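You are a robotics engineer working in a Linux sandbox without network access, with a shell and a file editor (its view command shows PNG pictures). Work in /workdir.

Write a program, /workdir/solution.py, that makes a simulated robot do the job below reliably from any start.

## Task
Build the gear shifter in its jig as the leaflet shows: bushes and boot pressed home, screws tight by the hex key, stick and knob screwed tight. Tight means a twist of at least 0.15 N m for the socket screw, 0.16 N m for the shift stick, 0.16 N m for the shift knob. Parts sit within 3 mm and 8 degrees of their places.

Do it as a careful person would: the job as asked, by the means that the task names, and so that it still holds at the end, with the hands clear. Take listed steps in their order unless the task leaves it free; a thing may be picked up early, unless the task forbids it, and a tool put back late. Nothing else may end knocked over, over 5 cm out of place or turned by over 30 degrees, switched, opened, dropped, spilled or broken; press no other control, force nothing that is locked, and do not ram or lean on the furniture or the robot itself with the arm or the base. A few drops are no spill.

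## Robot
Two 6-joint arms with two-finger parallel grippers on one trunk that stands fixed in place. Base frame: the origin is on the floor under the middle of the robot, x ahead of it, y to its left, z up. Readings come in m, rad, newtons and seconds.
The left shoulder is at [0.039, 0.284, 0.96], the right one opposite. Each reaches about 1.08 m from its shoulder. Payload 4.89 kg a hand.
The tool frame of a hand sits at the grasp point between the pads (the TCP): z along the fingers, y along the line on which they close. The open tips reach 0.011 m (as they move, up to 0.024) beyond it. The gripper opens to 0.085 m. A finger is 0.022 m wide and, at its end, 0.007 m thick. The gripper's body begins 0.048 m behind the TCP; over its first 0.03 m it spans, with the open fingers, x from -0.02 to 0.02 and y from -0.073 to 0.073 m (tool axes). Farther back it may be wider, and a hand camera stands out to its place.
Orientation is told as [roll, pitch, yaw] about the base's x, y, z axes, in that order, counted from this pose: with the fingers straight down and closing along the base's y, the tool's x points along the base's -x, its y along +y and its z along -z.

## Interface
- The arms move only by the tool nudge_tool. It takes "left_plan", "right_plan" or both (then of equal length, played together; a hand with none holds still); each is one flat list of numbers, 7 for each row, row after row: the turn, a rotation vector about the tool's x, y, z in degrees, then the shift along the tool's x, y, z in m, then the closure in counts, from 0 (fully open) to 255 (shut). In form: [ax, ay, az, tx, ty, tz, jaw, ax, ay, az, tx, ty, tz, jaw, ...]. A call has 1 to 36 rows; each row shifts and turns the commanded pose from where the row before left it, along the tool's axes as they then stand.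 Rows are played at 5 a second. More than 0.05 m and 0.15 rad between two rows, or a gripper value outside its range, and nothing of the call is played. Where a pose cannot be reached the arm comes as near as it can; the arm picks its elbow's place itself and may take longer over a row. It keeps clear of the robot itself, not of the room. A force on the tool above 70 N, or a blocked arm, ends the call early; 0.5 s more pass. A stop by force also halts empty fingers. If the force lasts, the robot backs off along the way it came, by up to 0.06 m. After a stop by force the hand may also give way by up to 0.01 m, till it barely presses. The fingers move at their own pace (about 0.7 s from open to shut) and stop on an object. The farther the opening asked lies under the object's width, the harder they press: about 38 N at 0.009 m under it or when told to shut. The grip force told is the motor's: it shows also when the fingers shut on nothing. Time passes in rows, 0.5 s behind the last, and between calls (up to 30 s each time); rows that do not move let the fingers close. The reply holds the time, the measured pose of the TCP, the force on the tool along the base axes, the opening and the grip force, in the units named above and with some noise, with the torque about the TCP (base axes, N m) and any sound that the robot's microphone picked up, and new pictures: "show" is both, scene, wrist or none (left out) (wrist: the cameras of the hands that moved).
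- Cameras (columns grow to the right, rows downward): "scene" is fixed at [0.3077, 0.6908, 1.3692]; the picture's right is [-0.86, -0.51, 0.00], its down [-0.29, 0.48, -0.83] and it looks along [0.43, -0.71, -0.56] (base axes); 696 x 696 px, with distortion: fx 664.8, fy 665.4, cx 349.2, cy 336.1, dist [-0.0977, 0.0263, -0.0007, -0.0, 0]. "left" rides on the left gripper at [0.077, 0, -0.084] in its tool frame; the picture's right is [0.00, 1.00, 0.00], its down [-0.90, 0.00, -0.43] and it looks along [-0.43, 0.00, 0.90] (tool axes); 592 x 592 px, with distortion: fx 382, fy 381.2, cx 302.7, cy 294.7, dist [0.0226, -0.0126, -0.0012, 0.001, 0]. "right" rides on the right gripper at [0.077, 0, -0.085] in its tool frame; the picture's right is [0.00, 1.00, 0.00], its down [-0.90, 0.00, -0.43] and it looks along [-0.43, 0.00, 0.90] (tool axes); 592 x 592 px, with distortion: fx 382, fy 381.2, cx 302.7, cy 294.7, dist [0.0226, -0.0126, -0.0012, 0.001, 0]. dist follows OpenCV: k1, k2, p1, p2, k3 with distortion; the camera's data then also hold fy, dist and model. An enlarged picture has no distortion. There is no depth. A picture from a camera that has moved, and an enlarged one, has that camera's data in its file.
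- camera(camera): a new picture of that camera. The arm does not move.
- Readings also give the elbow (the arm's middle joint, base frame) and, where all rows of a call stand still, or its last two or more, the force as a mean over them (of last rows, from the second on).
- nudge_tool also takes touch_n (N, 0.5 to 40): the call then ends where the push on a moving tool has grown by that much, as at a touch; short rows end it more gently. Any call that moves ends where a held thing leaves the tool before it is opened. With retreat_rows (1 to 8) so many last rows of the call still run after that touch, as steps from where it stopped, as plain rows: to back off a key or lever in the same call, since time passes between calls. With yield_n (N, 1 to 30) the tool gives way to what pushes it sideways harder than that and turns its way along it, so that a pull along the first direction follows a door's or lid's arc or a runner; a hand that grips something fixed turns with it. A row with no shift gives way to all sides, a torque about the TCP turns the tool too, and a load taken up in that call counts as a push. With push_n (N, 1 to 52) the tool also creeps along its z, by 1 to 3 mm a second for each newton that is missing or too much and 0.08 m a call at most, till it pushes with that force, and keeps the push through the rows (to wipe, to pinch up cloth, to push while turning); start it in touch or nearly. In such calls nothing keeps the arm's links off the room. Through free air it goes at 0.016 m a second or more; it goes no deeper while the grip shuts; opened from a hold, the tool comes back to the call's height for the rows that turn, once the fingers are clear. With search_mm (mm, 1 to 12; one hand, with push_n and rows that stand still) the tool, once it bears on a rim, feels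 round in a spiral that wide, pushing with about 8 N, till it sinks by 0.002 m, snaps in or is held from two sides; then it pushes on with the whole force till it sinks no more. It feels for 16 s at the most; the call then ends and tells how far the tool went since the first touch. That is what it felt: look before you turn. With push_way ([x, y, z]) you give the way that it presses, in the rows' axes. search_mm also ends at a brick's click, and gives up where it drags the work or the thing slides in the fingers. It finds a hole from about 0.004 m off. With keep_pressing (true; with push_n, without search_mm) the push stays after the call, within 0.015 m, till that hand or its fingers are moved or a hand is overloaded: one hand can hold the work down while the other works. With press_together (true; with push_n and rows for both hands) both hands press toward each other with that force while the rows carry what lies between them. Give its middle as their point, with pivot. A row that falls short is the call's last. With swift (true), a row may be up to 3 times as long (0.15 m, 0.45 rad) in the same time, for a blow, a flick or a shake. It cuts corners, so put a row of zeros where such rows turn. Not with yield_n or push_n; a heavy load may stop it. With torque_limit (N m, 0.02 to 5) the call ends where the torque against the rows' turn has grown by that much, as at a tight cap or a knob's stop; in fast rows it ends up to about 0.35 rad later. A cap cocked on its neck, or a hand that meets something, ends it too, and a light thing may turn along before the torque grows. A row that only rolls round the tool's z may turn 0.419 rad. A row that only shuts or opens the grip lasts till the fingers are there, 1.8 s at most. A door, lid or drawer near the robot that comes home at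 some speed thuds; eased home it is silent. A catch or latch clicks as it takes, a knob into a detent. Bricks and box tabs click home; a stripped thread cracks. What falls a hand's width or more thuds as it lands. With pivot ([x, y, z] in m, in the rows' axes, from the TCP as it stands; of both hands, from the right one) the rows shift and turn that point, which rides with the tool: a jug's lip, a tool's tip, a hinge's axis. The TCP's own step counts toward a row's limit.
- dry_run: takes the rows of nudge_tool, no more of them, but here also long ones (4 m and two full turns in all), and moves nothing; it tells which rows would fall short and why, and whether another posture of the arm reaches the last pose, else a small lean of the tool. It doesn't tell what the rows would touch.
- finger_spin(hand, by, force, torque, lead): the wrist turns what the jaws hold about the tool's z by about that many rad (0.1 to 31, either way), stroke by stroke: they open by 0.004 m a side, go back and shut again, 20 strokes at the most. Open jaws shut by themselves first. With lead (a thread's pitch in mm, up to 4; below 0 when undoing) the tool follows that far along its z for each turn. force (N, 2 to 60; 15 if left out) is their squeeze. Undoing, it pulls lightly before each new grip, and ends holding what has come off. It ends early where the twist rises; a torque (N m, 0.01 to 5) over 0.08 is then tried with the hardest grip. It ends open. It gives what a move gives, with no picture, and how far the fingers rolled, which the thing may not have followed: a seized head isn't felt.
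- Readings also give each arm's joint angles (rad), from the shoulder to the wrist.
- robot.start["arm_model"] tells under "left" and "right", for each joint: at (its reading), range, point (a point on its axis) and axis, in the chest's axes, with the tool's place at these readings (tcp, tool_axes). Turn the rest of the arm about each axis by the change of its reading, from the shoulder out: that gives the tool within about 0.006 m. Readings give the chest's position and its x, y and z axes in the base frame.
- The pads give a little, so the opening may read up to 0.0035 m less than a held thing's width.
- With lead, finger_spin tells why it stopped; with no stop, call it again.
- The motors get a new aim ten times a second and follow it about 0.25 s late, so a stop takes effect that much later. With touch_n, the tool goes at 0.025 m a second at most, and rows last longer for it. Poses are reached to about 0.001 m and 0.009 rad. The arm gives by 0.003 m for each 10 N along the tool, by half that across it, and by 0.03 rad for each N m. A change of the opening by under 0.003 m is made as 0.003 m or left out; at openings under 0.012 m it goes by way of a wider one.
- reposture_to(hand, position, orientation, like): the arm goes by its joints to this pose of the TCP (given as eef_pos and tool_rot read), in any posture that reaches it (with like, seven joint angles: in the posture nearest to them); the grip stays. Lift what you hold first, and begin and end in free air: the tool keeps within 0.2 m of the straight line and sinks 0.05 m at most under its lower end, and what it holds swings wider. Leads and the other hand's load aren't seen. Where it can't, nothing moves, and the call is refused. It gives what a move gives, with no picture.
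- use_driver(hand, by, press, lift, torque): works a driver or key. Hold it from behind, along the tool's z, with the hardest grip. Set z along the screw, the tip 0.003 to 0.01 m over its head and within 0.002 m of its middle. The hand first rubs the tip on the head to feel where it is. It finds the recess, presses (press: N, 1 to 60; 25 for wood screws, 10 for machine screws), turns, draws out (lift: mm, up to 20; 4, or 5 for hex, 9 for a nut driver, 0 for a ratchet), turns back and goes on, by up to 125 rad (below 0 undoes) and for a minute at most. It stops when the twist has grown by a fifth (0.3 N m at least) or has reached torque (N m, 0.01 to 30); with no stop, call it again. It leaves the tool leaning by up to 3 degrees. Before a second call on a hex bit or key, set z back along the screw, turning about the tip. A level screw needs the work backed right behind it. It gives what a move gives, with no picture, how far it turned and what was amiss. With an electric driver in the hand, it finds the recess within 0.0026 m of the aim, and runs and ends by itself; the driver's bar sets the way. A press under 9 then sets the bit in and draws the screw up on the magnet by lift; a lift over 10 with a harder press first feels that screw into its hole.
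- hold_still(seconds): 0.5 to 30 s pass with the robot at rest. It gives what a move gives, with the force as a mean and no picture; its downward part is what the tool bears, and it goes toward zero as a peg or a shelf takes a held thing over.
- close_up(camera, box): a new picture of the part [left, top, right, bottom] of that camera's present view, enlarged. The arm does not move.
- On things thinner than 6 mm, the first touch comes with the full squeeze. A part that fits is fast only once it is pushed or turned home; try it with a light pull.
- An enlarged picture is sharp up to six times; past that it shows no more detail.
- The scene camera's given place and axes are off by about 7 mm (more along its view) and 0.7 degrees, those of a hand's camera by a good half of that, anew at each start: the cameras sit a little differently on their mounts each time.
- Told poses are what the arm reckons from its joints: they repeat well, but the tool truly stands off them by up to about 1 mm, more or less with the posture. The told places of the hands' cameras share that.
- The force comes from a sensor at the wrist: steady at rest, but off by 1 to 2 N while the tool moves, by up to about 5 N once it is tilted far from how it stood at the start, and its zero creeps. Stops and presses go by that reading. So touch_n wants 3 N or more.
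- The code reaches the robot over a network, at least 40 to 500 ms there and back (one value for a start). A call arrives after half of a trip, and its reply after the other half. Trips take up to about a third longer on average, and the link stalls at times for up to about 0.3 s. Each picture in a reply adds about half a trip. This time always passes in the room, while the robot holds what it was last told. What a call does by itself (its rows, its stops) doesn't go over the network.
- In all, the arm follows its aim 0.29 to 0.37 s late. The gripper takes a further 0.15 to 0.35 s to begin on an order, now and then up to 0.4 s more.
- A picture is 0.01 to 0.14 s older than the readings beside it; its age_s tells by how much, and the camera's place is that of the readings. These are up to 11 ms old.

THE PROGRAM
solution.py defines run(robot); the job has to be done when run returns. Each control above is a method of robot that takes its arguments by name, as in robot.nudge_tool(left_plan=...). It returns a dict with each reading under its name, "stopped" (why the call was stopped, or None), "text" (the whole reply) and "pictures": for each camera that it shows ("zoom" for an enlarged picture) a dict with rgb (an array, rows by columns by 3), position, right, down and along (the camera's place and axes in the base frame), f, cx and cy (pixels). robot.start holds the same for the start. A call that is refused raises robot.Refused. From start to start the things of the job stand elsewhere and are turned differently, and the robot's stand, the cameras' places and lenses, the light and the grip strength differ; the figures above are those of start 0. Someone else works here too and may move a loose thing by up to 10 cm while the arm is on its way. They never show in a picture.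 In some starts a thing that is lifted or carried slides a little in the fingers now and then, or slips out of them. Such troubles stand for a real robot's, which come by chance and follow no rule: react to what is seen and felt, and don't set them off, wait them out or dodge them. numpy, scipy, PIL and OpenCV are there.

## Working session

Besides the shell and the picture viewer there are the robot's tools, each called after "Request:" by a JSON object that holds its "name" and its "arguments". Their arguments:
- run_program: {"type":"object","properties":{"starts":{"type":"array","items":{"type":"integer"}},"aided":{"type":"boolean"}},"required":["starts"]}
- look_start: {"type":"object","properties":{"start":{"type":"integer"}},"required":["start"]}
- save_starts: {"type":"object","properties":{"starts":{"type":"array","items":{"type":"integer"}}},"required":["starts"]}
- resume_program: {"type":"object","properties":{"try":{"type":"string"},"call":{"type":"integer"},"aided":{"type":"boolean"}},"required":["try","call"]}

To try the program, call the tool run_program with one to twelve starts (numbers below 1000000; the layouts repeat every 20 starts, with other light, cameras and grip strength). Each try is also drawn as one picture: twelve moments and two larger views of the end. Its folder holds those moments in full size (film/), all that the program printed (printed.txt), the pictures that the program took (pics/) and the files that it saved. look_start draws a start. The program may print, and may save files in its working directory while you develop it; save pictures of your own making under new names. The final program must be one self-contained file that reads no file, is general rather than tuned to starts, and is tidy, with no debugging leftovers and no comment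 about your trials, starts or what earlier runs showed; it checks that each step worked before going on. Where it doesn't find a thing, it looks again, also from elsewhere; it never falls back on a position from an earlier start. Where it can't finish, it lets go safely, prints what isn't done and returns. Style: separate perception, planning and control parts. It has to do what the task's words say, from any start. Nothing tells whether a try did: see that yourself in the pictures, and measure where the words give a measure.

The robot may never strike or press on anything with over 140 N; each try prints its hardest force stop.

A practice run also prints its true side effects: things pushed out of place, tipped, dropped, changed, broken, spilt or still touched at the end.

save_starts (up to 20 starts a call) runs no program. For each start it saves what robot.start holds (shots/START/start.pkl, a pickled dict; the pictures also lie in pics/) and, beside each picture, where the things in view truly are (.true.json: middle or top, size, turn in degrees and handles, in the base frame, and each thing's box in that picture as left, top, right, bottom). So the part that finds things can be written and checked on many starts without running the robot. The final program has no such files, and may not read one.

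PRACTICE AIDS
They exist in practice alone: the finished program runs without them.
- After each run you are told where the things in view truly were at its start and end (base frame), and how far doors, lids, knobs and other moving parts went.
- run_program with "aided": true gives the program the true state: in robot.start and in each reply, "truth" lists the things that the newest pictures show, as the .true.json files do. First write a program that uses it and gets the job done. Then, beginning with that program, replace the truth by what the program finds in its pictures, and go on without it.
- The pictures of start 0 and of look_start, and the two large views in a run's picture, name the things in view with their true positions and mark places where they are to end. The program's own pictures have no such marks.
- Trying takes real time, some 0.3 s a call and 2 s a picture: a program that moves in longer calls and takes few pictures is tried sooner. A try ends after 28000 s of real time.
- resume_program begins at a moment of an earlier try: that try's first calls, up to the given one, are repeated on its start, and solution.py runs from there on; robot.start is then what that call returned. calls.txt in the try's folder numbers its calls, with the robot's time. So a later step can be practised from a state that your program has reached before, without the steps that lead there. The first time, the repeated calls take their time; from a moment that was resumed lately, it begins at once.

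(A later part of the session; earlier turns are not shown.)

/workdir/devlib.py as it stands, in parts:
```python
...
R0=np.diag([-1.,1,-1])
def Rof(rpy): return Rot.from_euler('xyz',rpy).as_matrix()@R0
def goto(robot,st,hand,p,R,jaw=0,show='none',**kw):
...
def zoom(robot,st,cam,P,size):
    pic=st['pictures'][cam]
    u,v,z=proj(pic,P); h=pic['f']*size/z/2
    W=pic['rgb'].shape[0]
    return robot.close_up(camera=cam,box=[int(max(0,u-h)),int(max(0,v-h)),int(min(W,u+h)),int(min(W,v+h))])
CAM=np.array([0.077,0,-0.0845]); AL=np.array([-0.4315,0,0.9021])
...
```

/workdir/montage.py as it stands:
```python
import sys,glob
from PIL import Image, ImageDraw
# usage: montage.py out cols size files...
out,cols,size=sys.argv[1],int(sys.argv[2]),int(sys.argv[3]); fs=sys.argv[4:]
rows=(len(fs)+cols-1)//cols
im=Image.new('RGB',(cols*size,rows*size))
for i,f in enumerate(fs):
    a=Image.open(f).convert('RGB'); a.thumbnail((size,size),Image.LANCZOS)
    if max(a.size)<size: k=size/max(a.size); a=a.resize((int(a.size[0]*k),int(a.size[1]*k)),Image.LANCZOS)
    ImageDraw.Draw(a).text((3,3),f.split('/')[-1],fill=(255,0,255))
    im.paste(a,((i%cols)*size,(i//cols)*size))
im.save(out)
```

View /workdir/view/a.png

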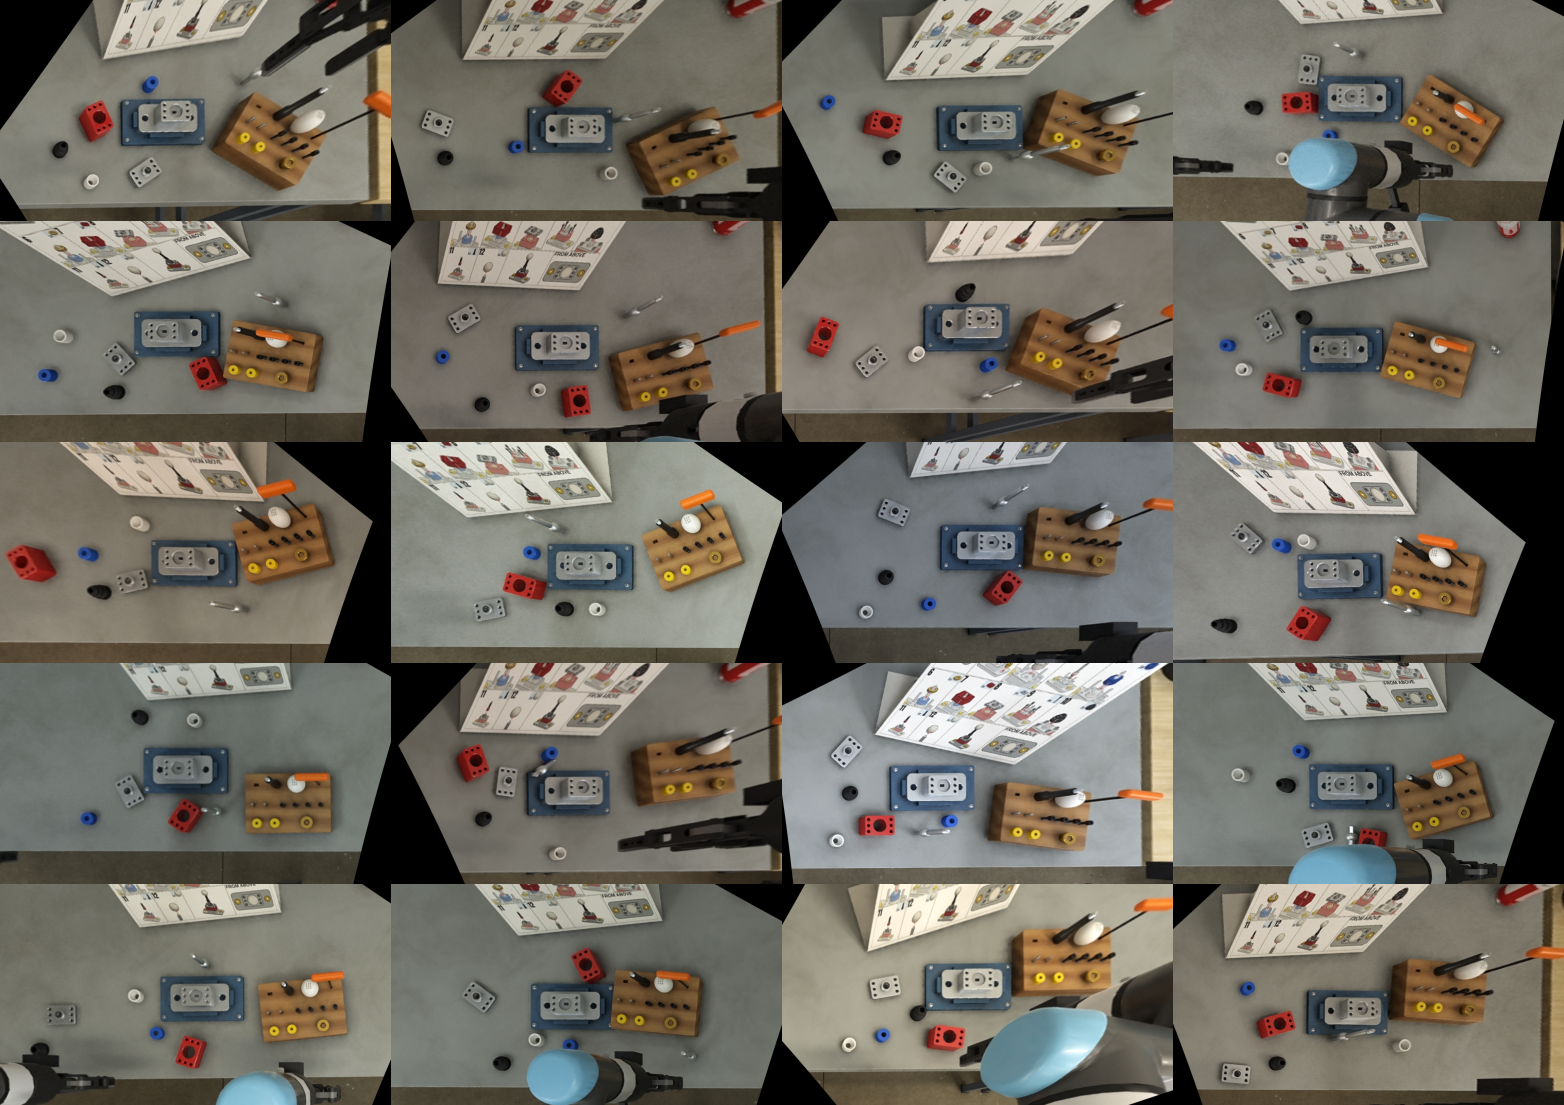

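```bash
cd /workdir
cat >> devlib.py <<'E'
import pickle,time
class Rec:
    def __init__(s,robot): s.r=robot; s.log=[]; s.start=robot.start; s.Refused=robot.Refused
    def __getattr__(s,n):
        def f(**kw):
            t=time.time(); r=getattr(s.r,n)(**kw)
            q=dict(r); q['pictures']={c:{k:v for k,v in p.items() if k!='rgb'} for c,p in r.get('pictures',{}).items()}
            s.log.append((n,kw,q,time.time()-t)); pickle.dump(s.log,open('log.pkl','wb')); return r
        return f
def quiet():
    sys.stdout=open('log.txt','w',buffering=1)
def lean(psi,theta,flip=False):
    R=Rot.from_euler('z',psi).as_matrix()@Rot.from_euler('y',-theta).as_matrix()@R0
    return R@np.diag([-1.,-1,1]) if flip else R
def lookR(robot,st,hand,P,dist,R):
    return goto(robot,st,hand,np.array(P)-R@(CAM+AL*dist),R,show='wrist')
E
cat > solution.py <<'E'
import sys; sys.path.insert(0,'/workdir')
from devlib import *
def run(robot):
    quiet(); robot=Rec(robot)
    st=robot.start
    r=robot.dry_run(right_plan=[0,0,0,-0.35,0.26,0.1,0]); print(r['text'])
    r=robot.dry_run(right_plan=[0,0,0,-0.29,0.26,0.2,0]); print(r['text'])
    st=goto(robot,st,'left',[0.5,0.4,1.05],Rof([0,0,0]))
    J=[0.825,-0.03,0.785]
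    for psi,th,fl,d in [(0,0,0,.2),(0.8,0,0,.2),(1.57,0,0,.2),(-0.8,0,0,.2),(-1.57,0,0,.2),(-2.2,0,0,.2),(-1,0.1,0,.2),(0.4,0.5,0,.2),(0.4,-0.2,0,.2),(1.2,0.5,0,0.2)]:
        st=lookR(robot,st,'right',J,d,lean(psi,th,fl)); zoom(robot,st,'right',J,0.19)
    st=goto(robot,st,'right',[0.8,-0.03,0.95],lean(0.4,0.4))
    for k in range(3): st=robot.hold_still(seconds=0.5); print(st['right_eef_pos'],st['right_tool_rot'],st['right_contact_force'],st['right_wrist_torque'])
    for k in range(3):
        st=robot.nudge_tool(right_plan=[0,0,0,0,0,0,0]); print('zero',st['right_eef_pos'],st['right_tool_rot'])
    for k in range(5):
        st=robot.nudge_tool(right_plan=[0,0,0,0,0.0002,0,0]); print('y+.2',st['right_eef_pos'],st['right_tool_rot'])
    for k in range(5):
        st=robot.nudge_tool(right_plan=[0,0,0,0,-0.0002,0,0]); print('y-.2',st['right_eef_pos'],st['right_tool_rot'])
    for k in range(5):
        st=robot.nudge_tool(right_plan=[0,0.2,0,0,0,0,0]); print('ry+.2',st['right_eef_pos'],st['right_tool_rot'])
    for j in (50,100,150,200,230,255,0):
        st=robot.nudge_tool(right_plan=[0,0,0,0,0,0,j]); print('jaw',j,st['time_s'],st['right_opening'],st['right_grip_force'])
    t=time.time(); st=robot.hold_still(seconds=20); print('20 s took',time.time()-t)
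    t=time.time(); st=robot.nudge_tool(right_plan=[0,0,0,0.001,0,0,0]*36); print('36 rows took',time.time()-t)
    print(st['text'])
E
```

```text
(no output)
```

Request:
{"name": "run_program", "arguments": {"starts": [2]}}

```text
start 2: the program ran to its end; ended at 91 s after 54 calls; force stops 0; side effects: none; picture: runs/004_start2/film.png
truly, at the start (base frame, m): dowel pin middle [0.836, -0.218, 0.767], turned -112.0 degrees; dowel pin middle [0.824, -0.25, 0.767], turned -112.0 degrees; white pivot cup middle [0.707, -0.042, 0.748], turned -115.0 degrees; blue pivot cap middle [0.908, 0.409, 0.747], turned -139.0 degrees; ball lever middle [0.738, -0.136, 0.79], turned -92.0 degrees; brass thrust ring middle [0.733, -0.338, 0.785], turned -112.0 degrees; red collar middle [0.837, 0.257, 0.756], turned -104.0 degrees; retainer plate middle [0.684, 0.052, 0.747], turned -130.0 degrees; yellow mount bush middle [0.784, -0.208, 0.773], turned -112.0 degrees; yellow mount bush middle [0.766, -0.254, 0.773], turned -112.0 degrees; socket screw middle [0.801, -0.295, 0.77], turned -112.0 degrees; socket screw middle [0.789, -0.328, 0.77], turned -112.0 degrees; socket screw middle [0.776, -0.36, 0.77], turned -112.0 degrees; socket screw middle [0.763, -0.393, 0.77], turned -112.0 degrees; dust boot middle [0.743, 0.223, 0.752], turned -53.0 degrees; shift stick middle [0.865, -0.299, 0.816], turned -112.0 degrees
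truly, at the end (base frame, m): dowel pin middle [0.836, -0.218, 0.767], turned -112.0 degrees; dowel pin middle [0.824, -0.25, 0.767], turned -112.0 degrees; white pivot cup middle [0.707, -0.042, 0.748], turned -115.0 degrees; blue pivot cap middle [0.908, 0.409, 0.747], turned -139.0 degrees; ball lever middle [0.738, -0.136, 0.79], turned -92.0 degrees; brass thrust ring middle [0.733, -0.338, 0.785], turned -112.0 degrees; red collar middle [0.837, 0.257, 0.756], turned -104.0 degrees; retainer plate middle [0.684, 0.052, 0.747], turned -130.0 degrees; yellow mount bush middle [0.784, -0.208, 0.773], turned -112.0 degrees; yellow mount bush middle [0.766, -0.254, 0.773], turned -112.0 degrees; socket screw middle [0.801, -0.295, 0.77], turned -112.0 degrees; socket screw middle [0.789, -0.328, 0.77], turned -112.0 degrees; socket screw middle [0.776, -0.36, 0.77], turned -112.0 degrees; socket screw middle [0.763, -0.393, 0.77], turned -112.0 degrees; dust boot middle [0.743, 0.223, 0.752], turned -53.0 degrees; shift stick middle [0.865, -0.299, 0.816], turned -112.0 degrees
```

```bash
cd /workdir; cat $(ls -d runs/* | tail -1)/log.txt; python3 -c "
import pickle,glob
L=pickle.load(open(sorted(glob.glob('runs/*/log.pkl'))[-1],'rb'))
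print([(n[:5],round(t,1)) for n,kw,q,t in L])"
```

```text
right hand would fall short: row 1 (row 1: joint 3 at its end (1 is at the shoulder); short by 0.059 m and 0.0 rad; no clear posture reaches the last pose from here; it does with the tool turned by [0.367, -0.367, 0.0] rad about the base axes)
every row is in reach
goto [0.5  0.4  1.05] [0.4994, 0.4001, 1.0499] [-0.004, 0.0, 0.0] None
goto [ 0.8157 -0.03    0.8809] [0.8155, -0.0296, 0.8805] [-0.002, 0.004, -0.003] None
goto [ 0.8185 -0.0367  0.8809] [0.819, -0.0372, 0.8816] [0.002, -0.002, 0.805] None
goto [ 0.825  -0.0393  0.8809] [0.825, -0.0395, 0.8806] [-0.002, -0.002, 1.569] None
goto [ 0.8185 -0.0233  0.8809] [0.8183, -0.0233, 0.8808] [-0.003, -0.003, -0.797] None
goto [ 0.825  -0.0207  0.8809] [0.8252, -0.0206, 0.8806] [0.002, 0.0, -1.573] None
goto [ 0.8305 -0.0225  0.8809] [0.8304, -0.0224, 0.8813] [0.002, 0.0, -2.197] None
goto [ 0.8148 -0.0142  0.8795] [0.8144, -0.0139, 0.8792] [0.0, -0.094, -1.0] None
goto [ 0.7751 -0.0511  0.8647] [0.7755, -0.0514, 0.8651] [-0.007, -0.505, 0.403] None
goto [ 0.8342 -0.0261  0.8809] [0.8312, -0.0273, 0.8802] [0.002, 0.169, 0.398] None
goto [ 0.8054 -0.0805  0.8647] [0.805, -0.0799, 0.8642] [0.002, -0.499, 1.197] None
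goto [ 0.8  -0.03  0.95] [0.7996, -0.0304, 0.9501] [0.002, -0.398, 0.401] None
[0.7998, -0.0307, 0.9501] [0.002, -0.399, 0.403] [0.5, -0.1, -0.3] [0.0, 0.04, 0.0]
[0.7998, -0.0307, 0.9501] [0.002, -0.399, 0.403] [0.9, -0.3, -0.3] [0.02, 0.09, 0.03]
[0.7998, -0.0307, 0.9501] [0.002, -0.399, 0.403] [0.7, -0.2, -0.2] [0.01, 0.08, 0.02]
zero [0.7998, -0.0307, 0.9501] [0.002, -0.399, 0.403]
zero [0.7998, -0.0307, 0.9501] [0.002, -0.399, 0.403]
zero [0.7998, -0.0307, 0.9501] [0.002, -0.399, 0.403]
y+.2 [0.7998, -0.0307, 0.9501] [0.002, -0.399, 0.403]
y+.2 [0.7998, -0.0307, 0.9501] [0.002, -0.399, 0.403]
y+.2 [0.7998, -0.0307, 0.9501] [0.002, -0.399, 0.403]
y+.2 [0.7993, -0.0296, 0.9499] [0.002, -0.399, 0.403]
y+.2 [0.7993, -0.0296, 0.9499] [0.002, -0.399, 0.403]
y-.2 [0.7993, -0.0296, 0.9499] [0.002, -0.399, 0.403]
y-.2 [0.7993, -0.0296, 0.9499] [0.002, -0.399, 0.403]
y-.2 [0.7999, -0.0305, 0.9503] [0.002, -0.399, 0.403]
y-.2 [0.7999, -0.0305, 0.9504] [0.002, -0.399, 0.403]
y-.2 [0.7999, -0.0305, 0.9503] [0.002, -0.399, 0.403]
ry+.2 [0.7999, -0.0305, 0.9503] [0.002, -0.399, 0.403]
ry+.2 [0.7999, -0.0304, 0.9504] [0.0, -0.391, 0.403]
ry+.2 [0.8, -0.0304, 0.9504] [0.0, -0.391, 0.403]
ry+.2 [0.8, -0.0304, 0.9504] [0.0, -0.391, 0.403]
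ry+.2 [0.8, -0.0304, 0.9504] [0.0, -0.38, 0.403]
jaw 50 53.1 0.0685 0.0
jaw 100 54.4 0.0525 0.0
jaw 150 55.8 0.0352 0.1
jaw 200 57.1 0.0184 0.1
jaw 230 58.9 0.0083 0.1
jaw 255 60.2 0.0 27.3
jaw 0 62.2 0.0851 0.0
20 s took 12.723679065704346
36 rows took 9.875015497207642
time_s: 90.7
left_eef_pos: [0.4997, 0.3998, 1.0499]
left_tool_rot: [0.0, 0.0, 0.0]
left_contact_force: [-0.4, 0.0, 0.1]
left_wrist_torque: [0.02, -0.07, -0.01]
left_opening: 0.0851
left_grip_force: 0.0
left_joint angles: [-0.264, -0.148, 0.0, 1.946, 1.799, 1.571, -0.264]
left_elbow: [0.0019, 0.397, 1.3799]
right_eef_pos: [0.7694, -0.0435, 0.9366]
right_tool_rot: [0.0, -0.382, 0.403]
right_contact_force: [0.9, 0.2, -0.2]
right_wrist_torque: [-0.03, 0.13, 0.02]
right_opening: 0.0851
right_grip_force: 0.0
right_joint angles: [0.309, 0.649, 0.0, 1.382, 2.412, 1.536, -0.087]
right_elbow: [0.303, -0.3349, 1.299]
right joints allow a turn about the tool's z of: [3.142, -2.967]
chest position: [0.0003, -0.0001, 0.9601]
chest axes: [[1.0, 0.0, 0.0], [0.0, 1.0, 0.0], [0.0, 0.0, 1.0]]
[('dry_r', 0.4), ('dry_r', 0.3), ('nudge', 2.5), ('nudge', 5.5), ('close', 2.2), ('nudge', 4.8), ('close', 2.0), ('nudge', 3.5), ('close', 1.7), ('nudge', 6.8), ('close', 2.7), ('nudge', 4.5), ('close', 2.0), ('nudge', 3.8), ('close', 1.7), ('nudge', 4.7), ('close', 2.3), ('nudge', 5.4), ('close', 1.9), ('nudge', 4.5), ('close', 2.3), ('nudge', 5.1), ('close', 1.5), ('nudge', 2.0), ('hold_', 1.1), ('hold_', 1.8), ('hold_', 0.8), ('nudge', 1.1), ('nudge', 1.2), ('nudge', 0.7), ('nudge', 2.2), ('nudge', 0.8), ('nudge', 0.8), ('nudge', 0.8), ('nudge', 0.8), ('nudge', 0.9), ('nudge', 2.2), ('nudge', 1.2), ('nudge', 1.0), ('nudge', 1.1), ('nudge', 1.1), ('nudge', 1.1), ('nudge', 2.1), ('nudge', 1.1), ('nudge', 0.8), ('nudge', 1.1), ('nudge',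 1.2), ('nudge', 2.1), ('nudge', 1.1), ('nudge', 1.5), ('nudge', 1.2), ('nudge', 3.0), ('hold_', 12.7), ('nudge', 9.9)]
```

```bash
cd /workdir; python3 -c "
import pickle,glob,numpy as np
from devlib import *
L=pickle.load(open(sorted(glob.glob('runs/*/log.pkl'))[-1],'rb'))
print(L[0][2].keys()); print(L[3][2].keys())
for n,kw,q,t in L[23:45]:
    print(n[:5],q['time_s'],q['right_joint angles'],q['right_elbow'],q['right_contact_force'])
for n,kw,q,t in L[2:23]:
    if n=='nudge_tool' and q['pictures']:
        p=q['pictures']['right']; R=Rof(q['right_tool_rot'])
        print((R.T@(p['position']-q['right_eef_pos'])).round(4),(R.T@p['right']).round(4),(R.T@p['along']).round(4),p['position'],p['age_s'])
    elif n=='close_up':
        p=q['pictures']['zoom']; print('    zoom',p['position'],p['f'],p['cx'],p['cy'],kw['box'],list(q.keys()))
"

```

```text
dict_keys(['stopped', 'text', 'right hand would fall short', 'pictures'])
dict_keys(['stopped', 'text', 'time_s', 'left_eef_pos', 'left_tool_rot', 'left_contact_force', 'left_wrist_torque', 'left_opening', 'left_grip_force', 'left_joint angles', 'left_elbow', 'right_eef_pos', 'right_tool_rot', 'right_contact_force', 'right_wrist_torque', 'right_opening', 'right_grip_force', 'right_joint angles', 'right_elbow', "right joints allow a turn about the tool's z of", 'chest position', 'chest axes', 'pictures'])
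nudge 31.1 [0.312, 0.705, 0.0, 1.257, 2.358, 1.534, -0.08] [0.3199, -0.3281, 1.284] [0.4, -0.2, -0.5]
hold_ 32.4 [0.312, 0.705, 0.0, 1.257, 2.358, 1.534, -0.082] [0.3198, -0.329, 1.284] [0.5, -0.1, -0.3]
hold_ 33.5 [0.312, 0.705, 0.0, 1.257, 2.358, 1.534, -0.082] [0.3198, -0.329, 1.284] [0.9, -0.3, -0.3]
hold_ 34.7 [0.312, 0.705, 0.0, 1.257, 2.358, 1.534, -0.082] [0.3198, -0.329, 1.284] [0.7, -0.2, -0.2]
nudge 35.6 [0.312, 0.705, 0.0, 1.257, 2.358, 1.534, -0.082] [0.3198, -0.329, 1.284] [0.9, -0.5, -0.4]
nudge 36.5 [0.312, 0.705, 0.0, 1.257, 2.358, 1.534, -0.082] [0.3198, -0.329, 1.284] [0.6, -0.4, -0.4]
nudge 37.5 [0.312, 0.705, 0.0, 1.257, 2.358, 1.534, -0.082] [0.3198, -0.329, 1.284] [0.8, -0.1, -0.3]
nudge 38.5 [0.312, 0.705, 0.0, 1.257, 2.358, 1.534, -0.082] [0.3198, -0.329, 1.284] [0.7, -0.6, -0.2]
nudge 39.4 [0.312, 0.705, 0.0, 1.257, 2.358, 1.534, -0.082] [0.3198, -0.329, 1.284] [0.9, -0.5, -0.2]
nudge 40.3 [0.312, 0.705, 0.0, 1.257, 2.358, 1.534, -0.082] [0.3198, -0.329, 1.284] [0.5, -0.4, -0.4]
nudge 41.3 [0.314, 0.705, 0.0, 1.257, 2.358, 1.536, -0.082] [0.32, -0.3279, 1.284] [1.0, -0.4, -0.2]
nudge 42.2 [0.314, 0.705, 0.0, 1.257, 2.358, 1.536, -0.082] [0.32, -0.3279, 1.284] [1.0, -0.4, 0.0]
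nudge 43.2 [0.314, 0.705, 0.0, 1.257, 2.358, 1.536, -0.082] [0.32, -0.3279, 1.284] [1.0, -0.5, -0.2]
nudge 44.1 [0.314, 0.705, 0.0, 1.257, 2.358, 1.536, -0.082] [0.32, -0.3279, 1.284] [0.9, -0.8, -0.5]
nudge 45.1 [0.312, 0.705, 0.0, 1.257, 2.358, 1.534, -0.082] [0.3198, -0.329, 1.2841] [0.8, -0.5, -0.2]
nudge 46.0 [0.312, 0.705, 0.0, 1.257, 2.358, 1.534, -0.082] [0.3198, -0.329, 1.2841] [0.9, -0.2, -0.1]
nudge 47.0 [0.312, 0.705, 0.0, 1.257, 2.358, 1.534, -0.082] [0.3198, -0.329, 1.2841] [0.7, -0.4, -0.2]
nudge 47.9 [0.312, 0.705, 0.0, 1.257, 2.358, 1.534, -0.082] [0.3198, -0.329, 1.2841] [0.7, -0.5, -0.3]
nudge 48.9 [0.314, 0.707, 0.0, 1.248, 2.344, 1.536, -0.082] [0.3209, -0.3279, 1.2828] [0.8, -0.2, -0.1]
nudge 49.8 [0.314, 0.707, 0.0, 1.248, 2.344, 1.536, -0.082] [0.3209, -0.3279, 1.2828] [0.9, -0.4, 0.0]
nudge 50.8 [0.314, 0.707, 0.0, 1.248, 2.344, 1.536, -0.082] [0.3209, -0.3279, 1.2828] [1.1, -0.1, -0.1]
nudge 51.7 [0.314, 0.71, 0.0, 1.239, 2.328, 1.538, -0.082] [0.3211, -0.3281, 1.282] [0.7, -0.2, 0.0]
[ 0.0765  0.0012 -0.0844] [5.0e-04 1.0e+00 1.9e-03] [-0.4299 -0.0014  0.9029] [ 0.7393 -0.028   0.9652] 0.095
    zoom [ 0.7391 -0.0283  0.9648] 623.9 300.6 294.1 [118, 114, 482, 477] ['stopped', 'text', '1.63 times; it has an f, cx and cy of its own', 'pictures']
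[ 0.0759  0.0005 -0.0845] [1.3e-03 1.0e+00 2.0e-04] [-4.293e-01  3.000e-04  9.032e-01] [ 0.766  -0.0918  0.9659] 0.067
    zoom [ 0.7659 -0.0916  0.9659] 624.5 297.4 299.0 [121, 111, 483, 474] ['stopped', 'text', '1.63 times; it has an f, cx and cy of its own', 'pictures']
[ 0.0757 -0.0005 -0.0845] [ 0.001  1.    -0.002] [-0.4282  0.0023  0.9037] [ 0.8252 -0.1154  0.9649] 0.072
    zoom [ 0.8252 -0.1154  0.965 ] 621.1 296.6 297.3 [120, 111, 485, 476] ['stopped', 'text', '1.63 times; it has an f, cx and cy of its own', 'pictures']
[ 0.0775  0.0013 -0.0842] [1.0e-04 1.0e+00 2.2e-03] [-0.4318 -0.0019  0.902 ] [0.7651 0.0334 0.9648] 0.09
    zoom [0.765  0.0335 0.9649] 622.8 298.2 294.9 [120, 113, 483, 477] ['stopped', 'text', '1.63 times; it has an f, cx and cy of its own', 'pictures']
[ 0.0782  0.0004 -0.0845] [0.0011 1.     0.0019] [-0.4312 -0.0012  0.9023] [0.8256 0.0576 0.9651] 0.085
    zoom [0.8255 0.0575 0.9653] 626.2 299.0 291.6 [120, 116, 482, 478] ['stopped', 'text', '1.64 times; it has an f, cx and cy of its own', 'pictures']
[ 0.078  -0.0001 -0.0841] [-3.e-04  1.e+00 -1.e-04] [-0.4323 -0.      0.9018] [0.8759 0.041  0.9654] 0.08
    zoom [0.8759 0.0411 0.9654] 626.2 297.4 293.2 [121, 115, 483, 477] ['stopped', 'text', '1.64 times; it has an f, cx and cy of its own', 'pictures']
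[ 0.0777  0.001  -0.0844] [4.0000e-04 1.0001e+00 7.0000e-04] [-4.309e-01 -6.000e-04  9.024e-01] [0.7692 0.0584 0.9559] 0.096
    zoom [0.7692 0.0584 0.9559] 626.2 299.0 290.0 [120, 117, 482, 479] ['stopped', 'text', '1.64 times; it has an f, cx and cy of its own', 'pictures']
[ 0.0758  0.0008 -0.0841] [4.0000e-04 1.0001e+00 4.0000e-04] [-4.276e-01 -3.000e-04  9.039e-01] [ 0.6765 -0.0921  0.902 ] 0.079
    zoom [ 0.6764 -0.092   0.902 ] 621.1 296.6 298.9 [120, 110, 485, 475] ['stopped', 'text', '1.63 times; it has an f, cx and cy of its own', 'pictures']
[ 0.076   0.0012 -0.0847] [1.e-04 1.e+00 6.e-04] [-4.279e-01 -6.000e-04  9.039e-01] [ 0.7749 -0.0498  0.9765] 0.085
    zoom [ 0.7748 -0.0497  0.9766] 621.1 301.5 295.7 [117, 112, 482, 477] ['stopped', 'text', '1.63 times; it has an f, cx and cy of its own', 'pictures']
[ 0.076  -0.0001 -0.0835] [ 2.e-04  1.e+00 -9.e-04] [-0.4298  0.001   0.903 ] [ 0.7663 -0.1793  0.9012] 0.084
    zoom [ 0.7664 -0.1795  0.9011] 617.7 299.0 295.7 [118, 111, 484, 478] ['stopped', 'text', '1.62 times; it has an f, cx and cy of its own', 'pictures']
```

```bash
cd /workdir; python3 montage.py view/a.png 3 520 $(ls runs/004_start2/pics/*zoom.png | sed -n '1p;2p;6p;8p;9p;10p')
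```

```text
(no output)
```

View /workdir/view/a.png

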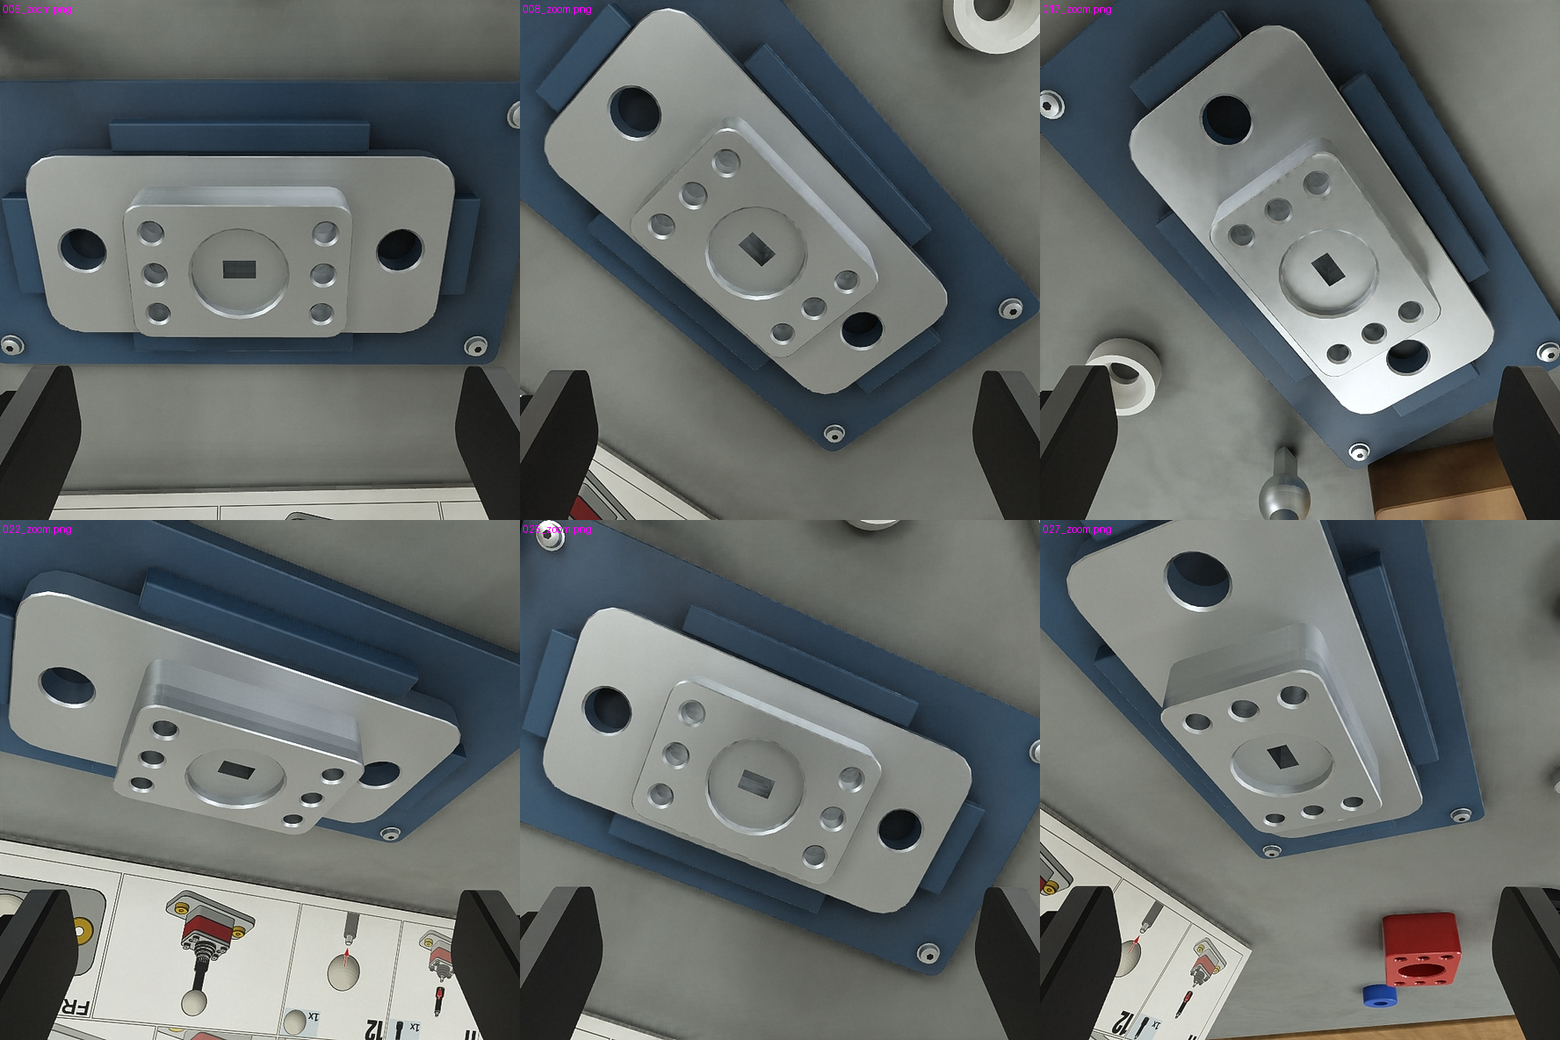

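```bash
cd /workdir
cat > meas.py <<'E'
"""Dev tool: fit parametric edge models to saved pictures."""
import numpy as np, cv2, json, glob
from scipy.spatial.transform import Rotation as Rot
from scipy.optimize import least_squares
from scipy.ndimage import map_coordinates
class View:
    def __init__(s,f):
        d=json.load(open(f.replace('.png','.json'))); s.name=f
        s.rgb=cv2.imread(f)[...,::-1].copy()
        A=np.array([d['right'],d['down'],d['along']]).T; u,_,vt=np.linalg.svd(A); s.A0=u@vt
        s.p0=np.array(d['position']); s.f=d['f']; s.fy=d.get('fy',d['f']); s.c=np.array([d['cx'],d['cy']]); s.dist=d.get('dist')
        s.p,s.A=s.p0,s.A0; s.k=1; s.dc=np.zeros(2)
        s.im=cv2.GaussianBlur(np.sqrt(s.rgb.astype('f4')+10),(0,0),0.7)
    def correct(s,t,w,base=np.zeros(3)):
        s.p=s.p0+s.A0@t+base; s.A=s.A0@Rot.from_rotvec(w).as_matrix()
    def proj(s,P):
        q=(P-s.p)@s.A; a,b=q[...,0]/q[...,2],q[...,1]/q[...,2]
        if s.dist is not None:
            k1,k2,p1,p2,_=s.dist; r2=a*a+b*b; g=1+k1*r2+k2*r2*r2
            a,b=a*g+2*p1*a*b+p2*(r2+2*a*a),b*g+p1*(r2+2*b*b)+2*p2*a*b
        return np.stack([a*s.f*s.k,b*s.fy*s.k],-1)+s.c+s.dc
    def ray(s,u,v): return s.A@np.array([(u-s.c[0])/s.f,(v-s.c[1])/s.fy,1])
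    def hit(s,u,v,z): r=s.ray(u,v); return s.p+r*(z-s.p[2])/r[2]
def circle(x,y,z,r,n=24):
    a=(np.arange(n)+.5)*2*np.pi/n
    return np.stack([x+r*np.cos(a),y+r*np.sin(a),0*a+z],1),np.stack([-np.sin(a),np.cos(a),0*a],1)
def seg(a,b,n=10):
    a,b=np.array(a,float),np.array(b,float); t=(np.arange(n)[:,None]+.5)/n
    return a+(b-a)*t,np.tile((b-a)/np.linalg.norm(b-a),(n,1))
def rect(hx,hy,z,r,n=10):
    return cat([seg([-hx+r,s*hy,z],[hx-r,s*hy,z],n) for s in(-1,1)]+[seg([s*hx,-hy+r,z],[s*hx,hy-r,z],n) for s in(-1,1)])
def cat(L): return np.vstack([a for a,b in L]),np.vstack([b for a,b in L])
def Rz(a): return Rot.from_euler('z',a).as_matrix()
def fit(views,model,par,free,sig=(6,4,3,2,1.5,1,1),prior={},verbose=True):
    """model(par,view)->(P,T) world; may call view.correct"""
    par=dict(par)
    for sg in sig:
        obs=[]
        for v in views:
            P,T=model(par,v); uv=v.proj(P); t=v.proj(P+T*1e-4)-uv; t/=np.linalg.norm(t,axis=1,keepdims=True); n=np.stack([-t[:,1],t[:,0]],1)
            d=np.arange(-3*sg,3*sg+.01,0.25 if sg<2 else .5)
            def samp(o):
                Q=(uv[:,None]+n[:,None]*(d[None,:,None]+o)).astype('f4')
                return cv2.remap(v.im,Q[...,0],Q[...,1],cv2.INTER_CUBIC,borderMode=cv2.BORDER_REPLICATE)
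            g=np.linalg.norm(samp(.5)-samp(-.5),axis=2)
            pk=np.zeros_like(g,bool); pk[:,1:-1]=(g[:,1:-1]>=g[:,:-2])&(g[:,1:-1]>g[:,2:])
            w=pk*np.tanh(g/0.6)**2*np.exp(-d**2/2/sg**2)
            k=w.argmax(1); ww=w.max(1)
            inside=(uv>3).all(1)&(uv<v.rgb.shape[0]-3).all(1)
            obs.append((uv+n*d[k][:,None],n,np.sqrt(ww)*inside))
        def res(x):
            p=dict(par); p.update(zip(free,x)); out=[]
            for v,(q,n,w) in zip(views,obs):
                out.append(((v.proj(model(p,v)[0])-q)*n).sum(1)*w)
            out.append([(p[k]-m)/s for k,(m,s) in prior.items()])
            return np.concatenate(out)
        r=least_squares(res,[par[k] for k in free],loss='cauchy',f_scale=sg/2,x_scale='jac',max_nfev=8)
        par.update(zip(free,r.x))
    W=np.concatenate([o[2] for o in obs])
    if verbose: print('rms px %.3f support %.3f'%(np.sqrt((r.fun[:len(W)]**2).sum()/(W**2).sum()),(W**2).mean()),{k:round(float(par[k]),2) for k in free})
    return par
def draw(views,model,par,out,cols=3,size=520,crop=None):
    ims=[]
    for v in views:
        P,T=model(par,v); uv=v.proj(P); im=v.rgb
        if crop: 
            lo=np.maximum(uv.min(0)-10,0).astype(int); h=int((uv.max(0)-uv.min(0)).max()+20); im=np.pad(im,((0,600),(0,600),(0,0)))[lo[1]:lo[1]+h,lo[0]:lo[0]+h]; uv=uv-lo
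        k=size/im.shape[0]; im=cv2.resize(im,(size,size),interpolation=cv2.INTER_CUBIC)
        for u in ((uv+.5)*k-.5): 
            if abs(u).max()<5000: cv2.circle(im,(int(u[0]*8),int(u[1]*8)),6,(255,0,255),-1,cv2.LINE_AA,3)
        ims.append(im)
    while len(ims)%cols: ims.append(0*ims[0])
    cv2.imwrite(out,np.vstack([np.hstack(ims[i:i+cols]) for i in range(0,len(ims),cols)])[...,::-1])
E
cat > m1.py <<'E'
from meas import *
V=[View(f) for f in sorted(glob.glob('runs/004_start2/pics/*zoom.png'))]
k=592/520
# hand-picked points: bush holes, middle holes in six views
idx=[0,1,5,7,8,9]
pts={'bA':[(83,250),(116,112),(186,120),(67,166),(87,189),(160,61)],'bB':[(401,250),(342,329),(367,355),None,(379,309),None],
     'mA':[(155,273),(173,194),(238,210),(152,238),(155,234),(203,190)],'mB':[(323,274),(294,306),(334,333),(311,278),(312,298),(272,291)],
     'slot':[(240,270),(236,249),(288,269),(237,250),(236,264),(242,237)],
     'cA':[(152,233),(206,162),None,(165,209),(172,191),(254,175)]}
for n in ('bA','bB','mA','mB'): pass
for a,b in (('bA','bB'),('mA','mB')): pts[a][2],pts[b][2]=pts[b][2],pts[a][2]
for n,L in pts.items():
    A=np.zeros((3,3));b=np.zeros(3)
    for i,p in zip(idx,L):
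        if p is None: continue
        r=V[i].ray(p[0]*k,p[1]*k); r/=np.linalg.norm(r); M=np.eye(3)-np.outer(r,r); A+=M;b+=M@V[i].p
    print(n,(np.linalg.solve(A,b)*1000).round(1))
E
python3 m1.py
```

```text
bA [ 829.4 -102.6  762.7]
bB [829.8  24.6 765.6]
mA [829.6 -69.7 784.7]
mB [829.7  -7.7 784.9]
slot [829.9 -38.5 780.5]
cA [813.5 -68.9 783. ]
```

```bash
cd /workdir; cat > m2.py <<'E'
from meas import *
import pickle
V=[View(f) for f in sorted(glob.glob('runs/004_start2/pics/*zoom.png'))]
def model(p,v):
    v.correct(np.array([p['tx'],p['ty'],p['tz']])/1000,np.radians([p['wx'],p['wy'],p['wz']]),np.array([p.get('d%s%d'%(a,V.index(v)),0) for a in 'xyz'])/1000); v.k=1+p['k']/100
    L=[]
    for s in(-1,1):
        for t in(-1,0,1):
            x=s*(p['hx'] if t else p['px'])
            L+=[circle(x,t*p['hy'],0,p['hr'] if t else p['pr'],16)]
        L+=[circle(s*p['bx'],0,p['fz'],p['br'])]
    L+=[circle(0,0,0,p['rr'],32),rect(p['sx'],p['sy'],p['sz'],.6,6),rect(p['fx'],p['fy'],p['fz']-.5,14,14),rect(p['ux'],p['uy'],0,7)]
    P,T=cat(L); R=Rz(np.radians(p['yaw']))
    return (P@R.T+[p['x'],p['y'],p['z']])/1000,T@R.T
par=dict(x=829.7,y=-38.7,z=784.8,yaw=90,hx=31,px=31,hy=16,hr=5,pr=5,bx=63.5,fz=-21,br=9.3,rr=19.2,sx=6.3,sy=3.9,sz=-4,fx=85,fy=37,ux=41.5,uy=27.5,tx=0,ty=0,tz=0,wx=0,wy=0,wz=0,k=0)
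cal=['tx','ty','tz','wx','wy','wz']
pr={k:(0,4) for k in cal[:3]}
par=fit(V,model,par,['x','y','z','yaw']+cal,sig=(10,8,6,4,3),prior=pr)
geo=['hx','px','hy','hr','pr','bx','fz','br','rr','sx','sy','sz','fx','fy','ux','uy']
par=fit(V,model,par,['x','y','z','yaw']+cal+geo,sig=(4,3,2,1.5,1,1),prior=pr)
draw([V[i] for i in (0,1,5,7,8,9)],model,par,'view/a.png',crop=True)
dd=['d%s%d'%(a,i) for i in range(len(V)) for a in 'xyz']
par.update({k:0 for k in dd}); pr.update({k:(0,.3) for k in dd})
par=fit(V,model,par,['x','y','z','yaw']+cal+geo+dd,sig=(2,1.5,1,1),prior=pr)
pickle.dump(par,open('base.pkl','wb'))
E
time python3 m2.py
```

```text
rms px 1.646 support 0.731 {'x': 829.52, 'y': -39.49, 'z': 779.9, 'yaw': 89.65, 'tx': -0.92, 'ty': -4.94, 'tz': 1.54, 'wx': -0.47, 'wy': -0.03, 'wz': 0.04}
rms px 0.555 support 0.717 {'x': 829.88, 'y': -39.84, 'z': 780.49, 'yaw': 90.29, 'tx': -2.12, 'ty': -1.76, 'tz': -8.28, 'wx': 0.37, 'wy': 0.3, 'wz': -0.41, 'hx': 32.7, 'px': 32.17, 'hy': 16.81, 'hr': 4.58, 'pr': 4.67, 'bx': 67.83, 'fz': -23.31, 'br': 9.36, 'rr': 19.73, 'sx': 6.51, 'sy': 3.94, 'sz': -4.85, 'fx': 88.18, 'fy': 41.22, 'ux': 43.11, 'uy': 28.79}
rms px 0.508 support 0.736 {'x': 832.8, 'y': -46.45, 'z': 777.56, 'yaw': 90.05, 'tx': -2.78, 'ty': -3.6, 'tz': -136.88, 'wx': 0.31, 'wy': 0.23, 'wz': -0.19, 'hx': 53.13, 'px': 52.16, 'hy': 27.17, 'hr': 7.41, 'pr': 7.49, 'bx': 109.84, 'fz': -37.86, 'br': 15.16, 'rr': 31.95, 'sx': 10.55, 'sy': 6.39, 'sz': -7.87, 'fx': 142.5, 'fy': 66.75, 'ux': 69.8, 'uy': 46.67, 'dx0': -0.63, 'dy0': 0.1, 'dz0': 1.15, 'dx1': 0.42, 'dy1': 0.09, 'dz1': 1.17, 'dx2': 0.31, 'dy2': -0.09, 'dz2': 0.02, 'dx3': -0.03, 'dy3': -0.34, 'dz3': 0.04, 'dx4': 0.38, 'dy4': -0.04, 'dz4': -0.46, 'dx5': -0.05, 'dy5': -0.05, 'dz5': -0.04, 'dx6': -0.43, 'dy6': 0.21, 'dz6': -0.45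, 'dx7': 0.97, 'dy7': -0.61, 'dz7': 0.19, 'dx8': -0.25, 'dy8': 0.29, 'dz8': -0.02, 'dx9': 0.04, 'dy9': -0.03, 'dz9': -0.02}
real	0m15.363s
user	0m22.364s
sys	0m0.142s
```

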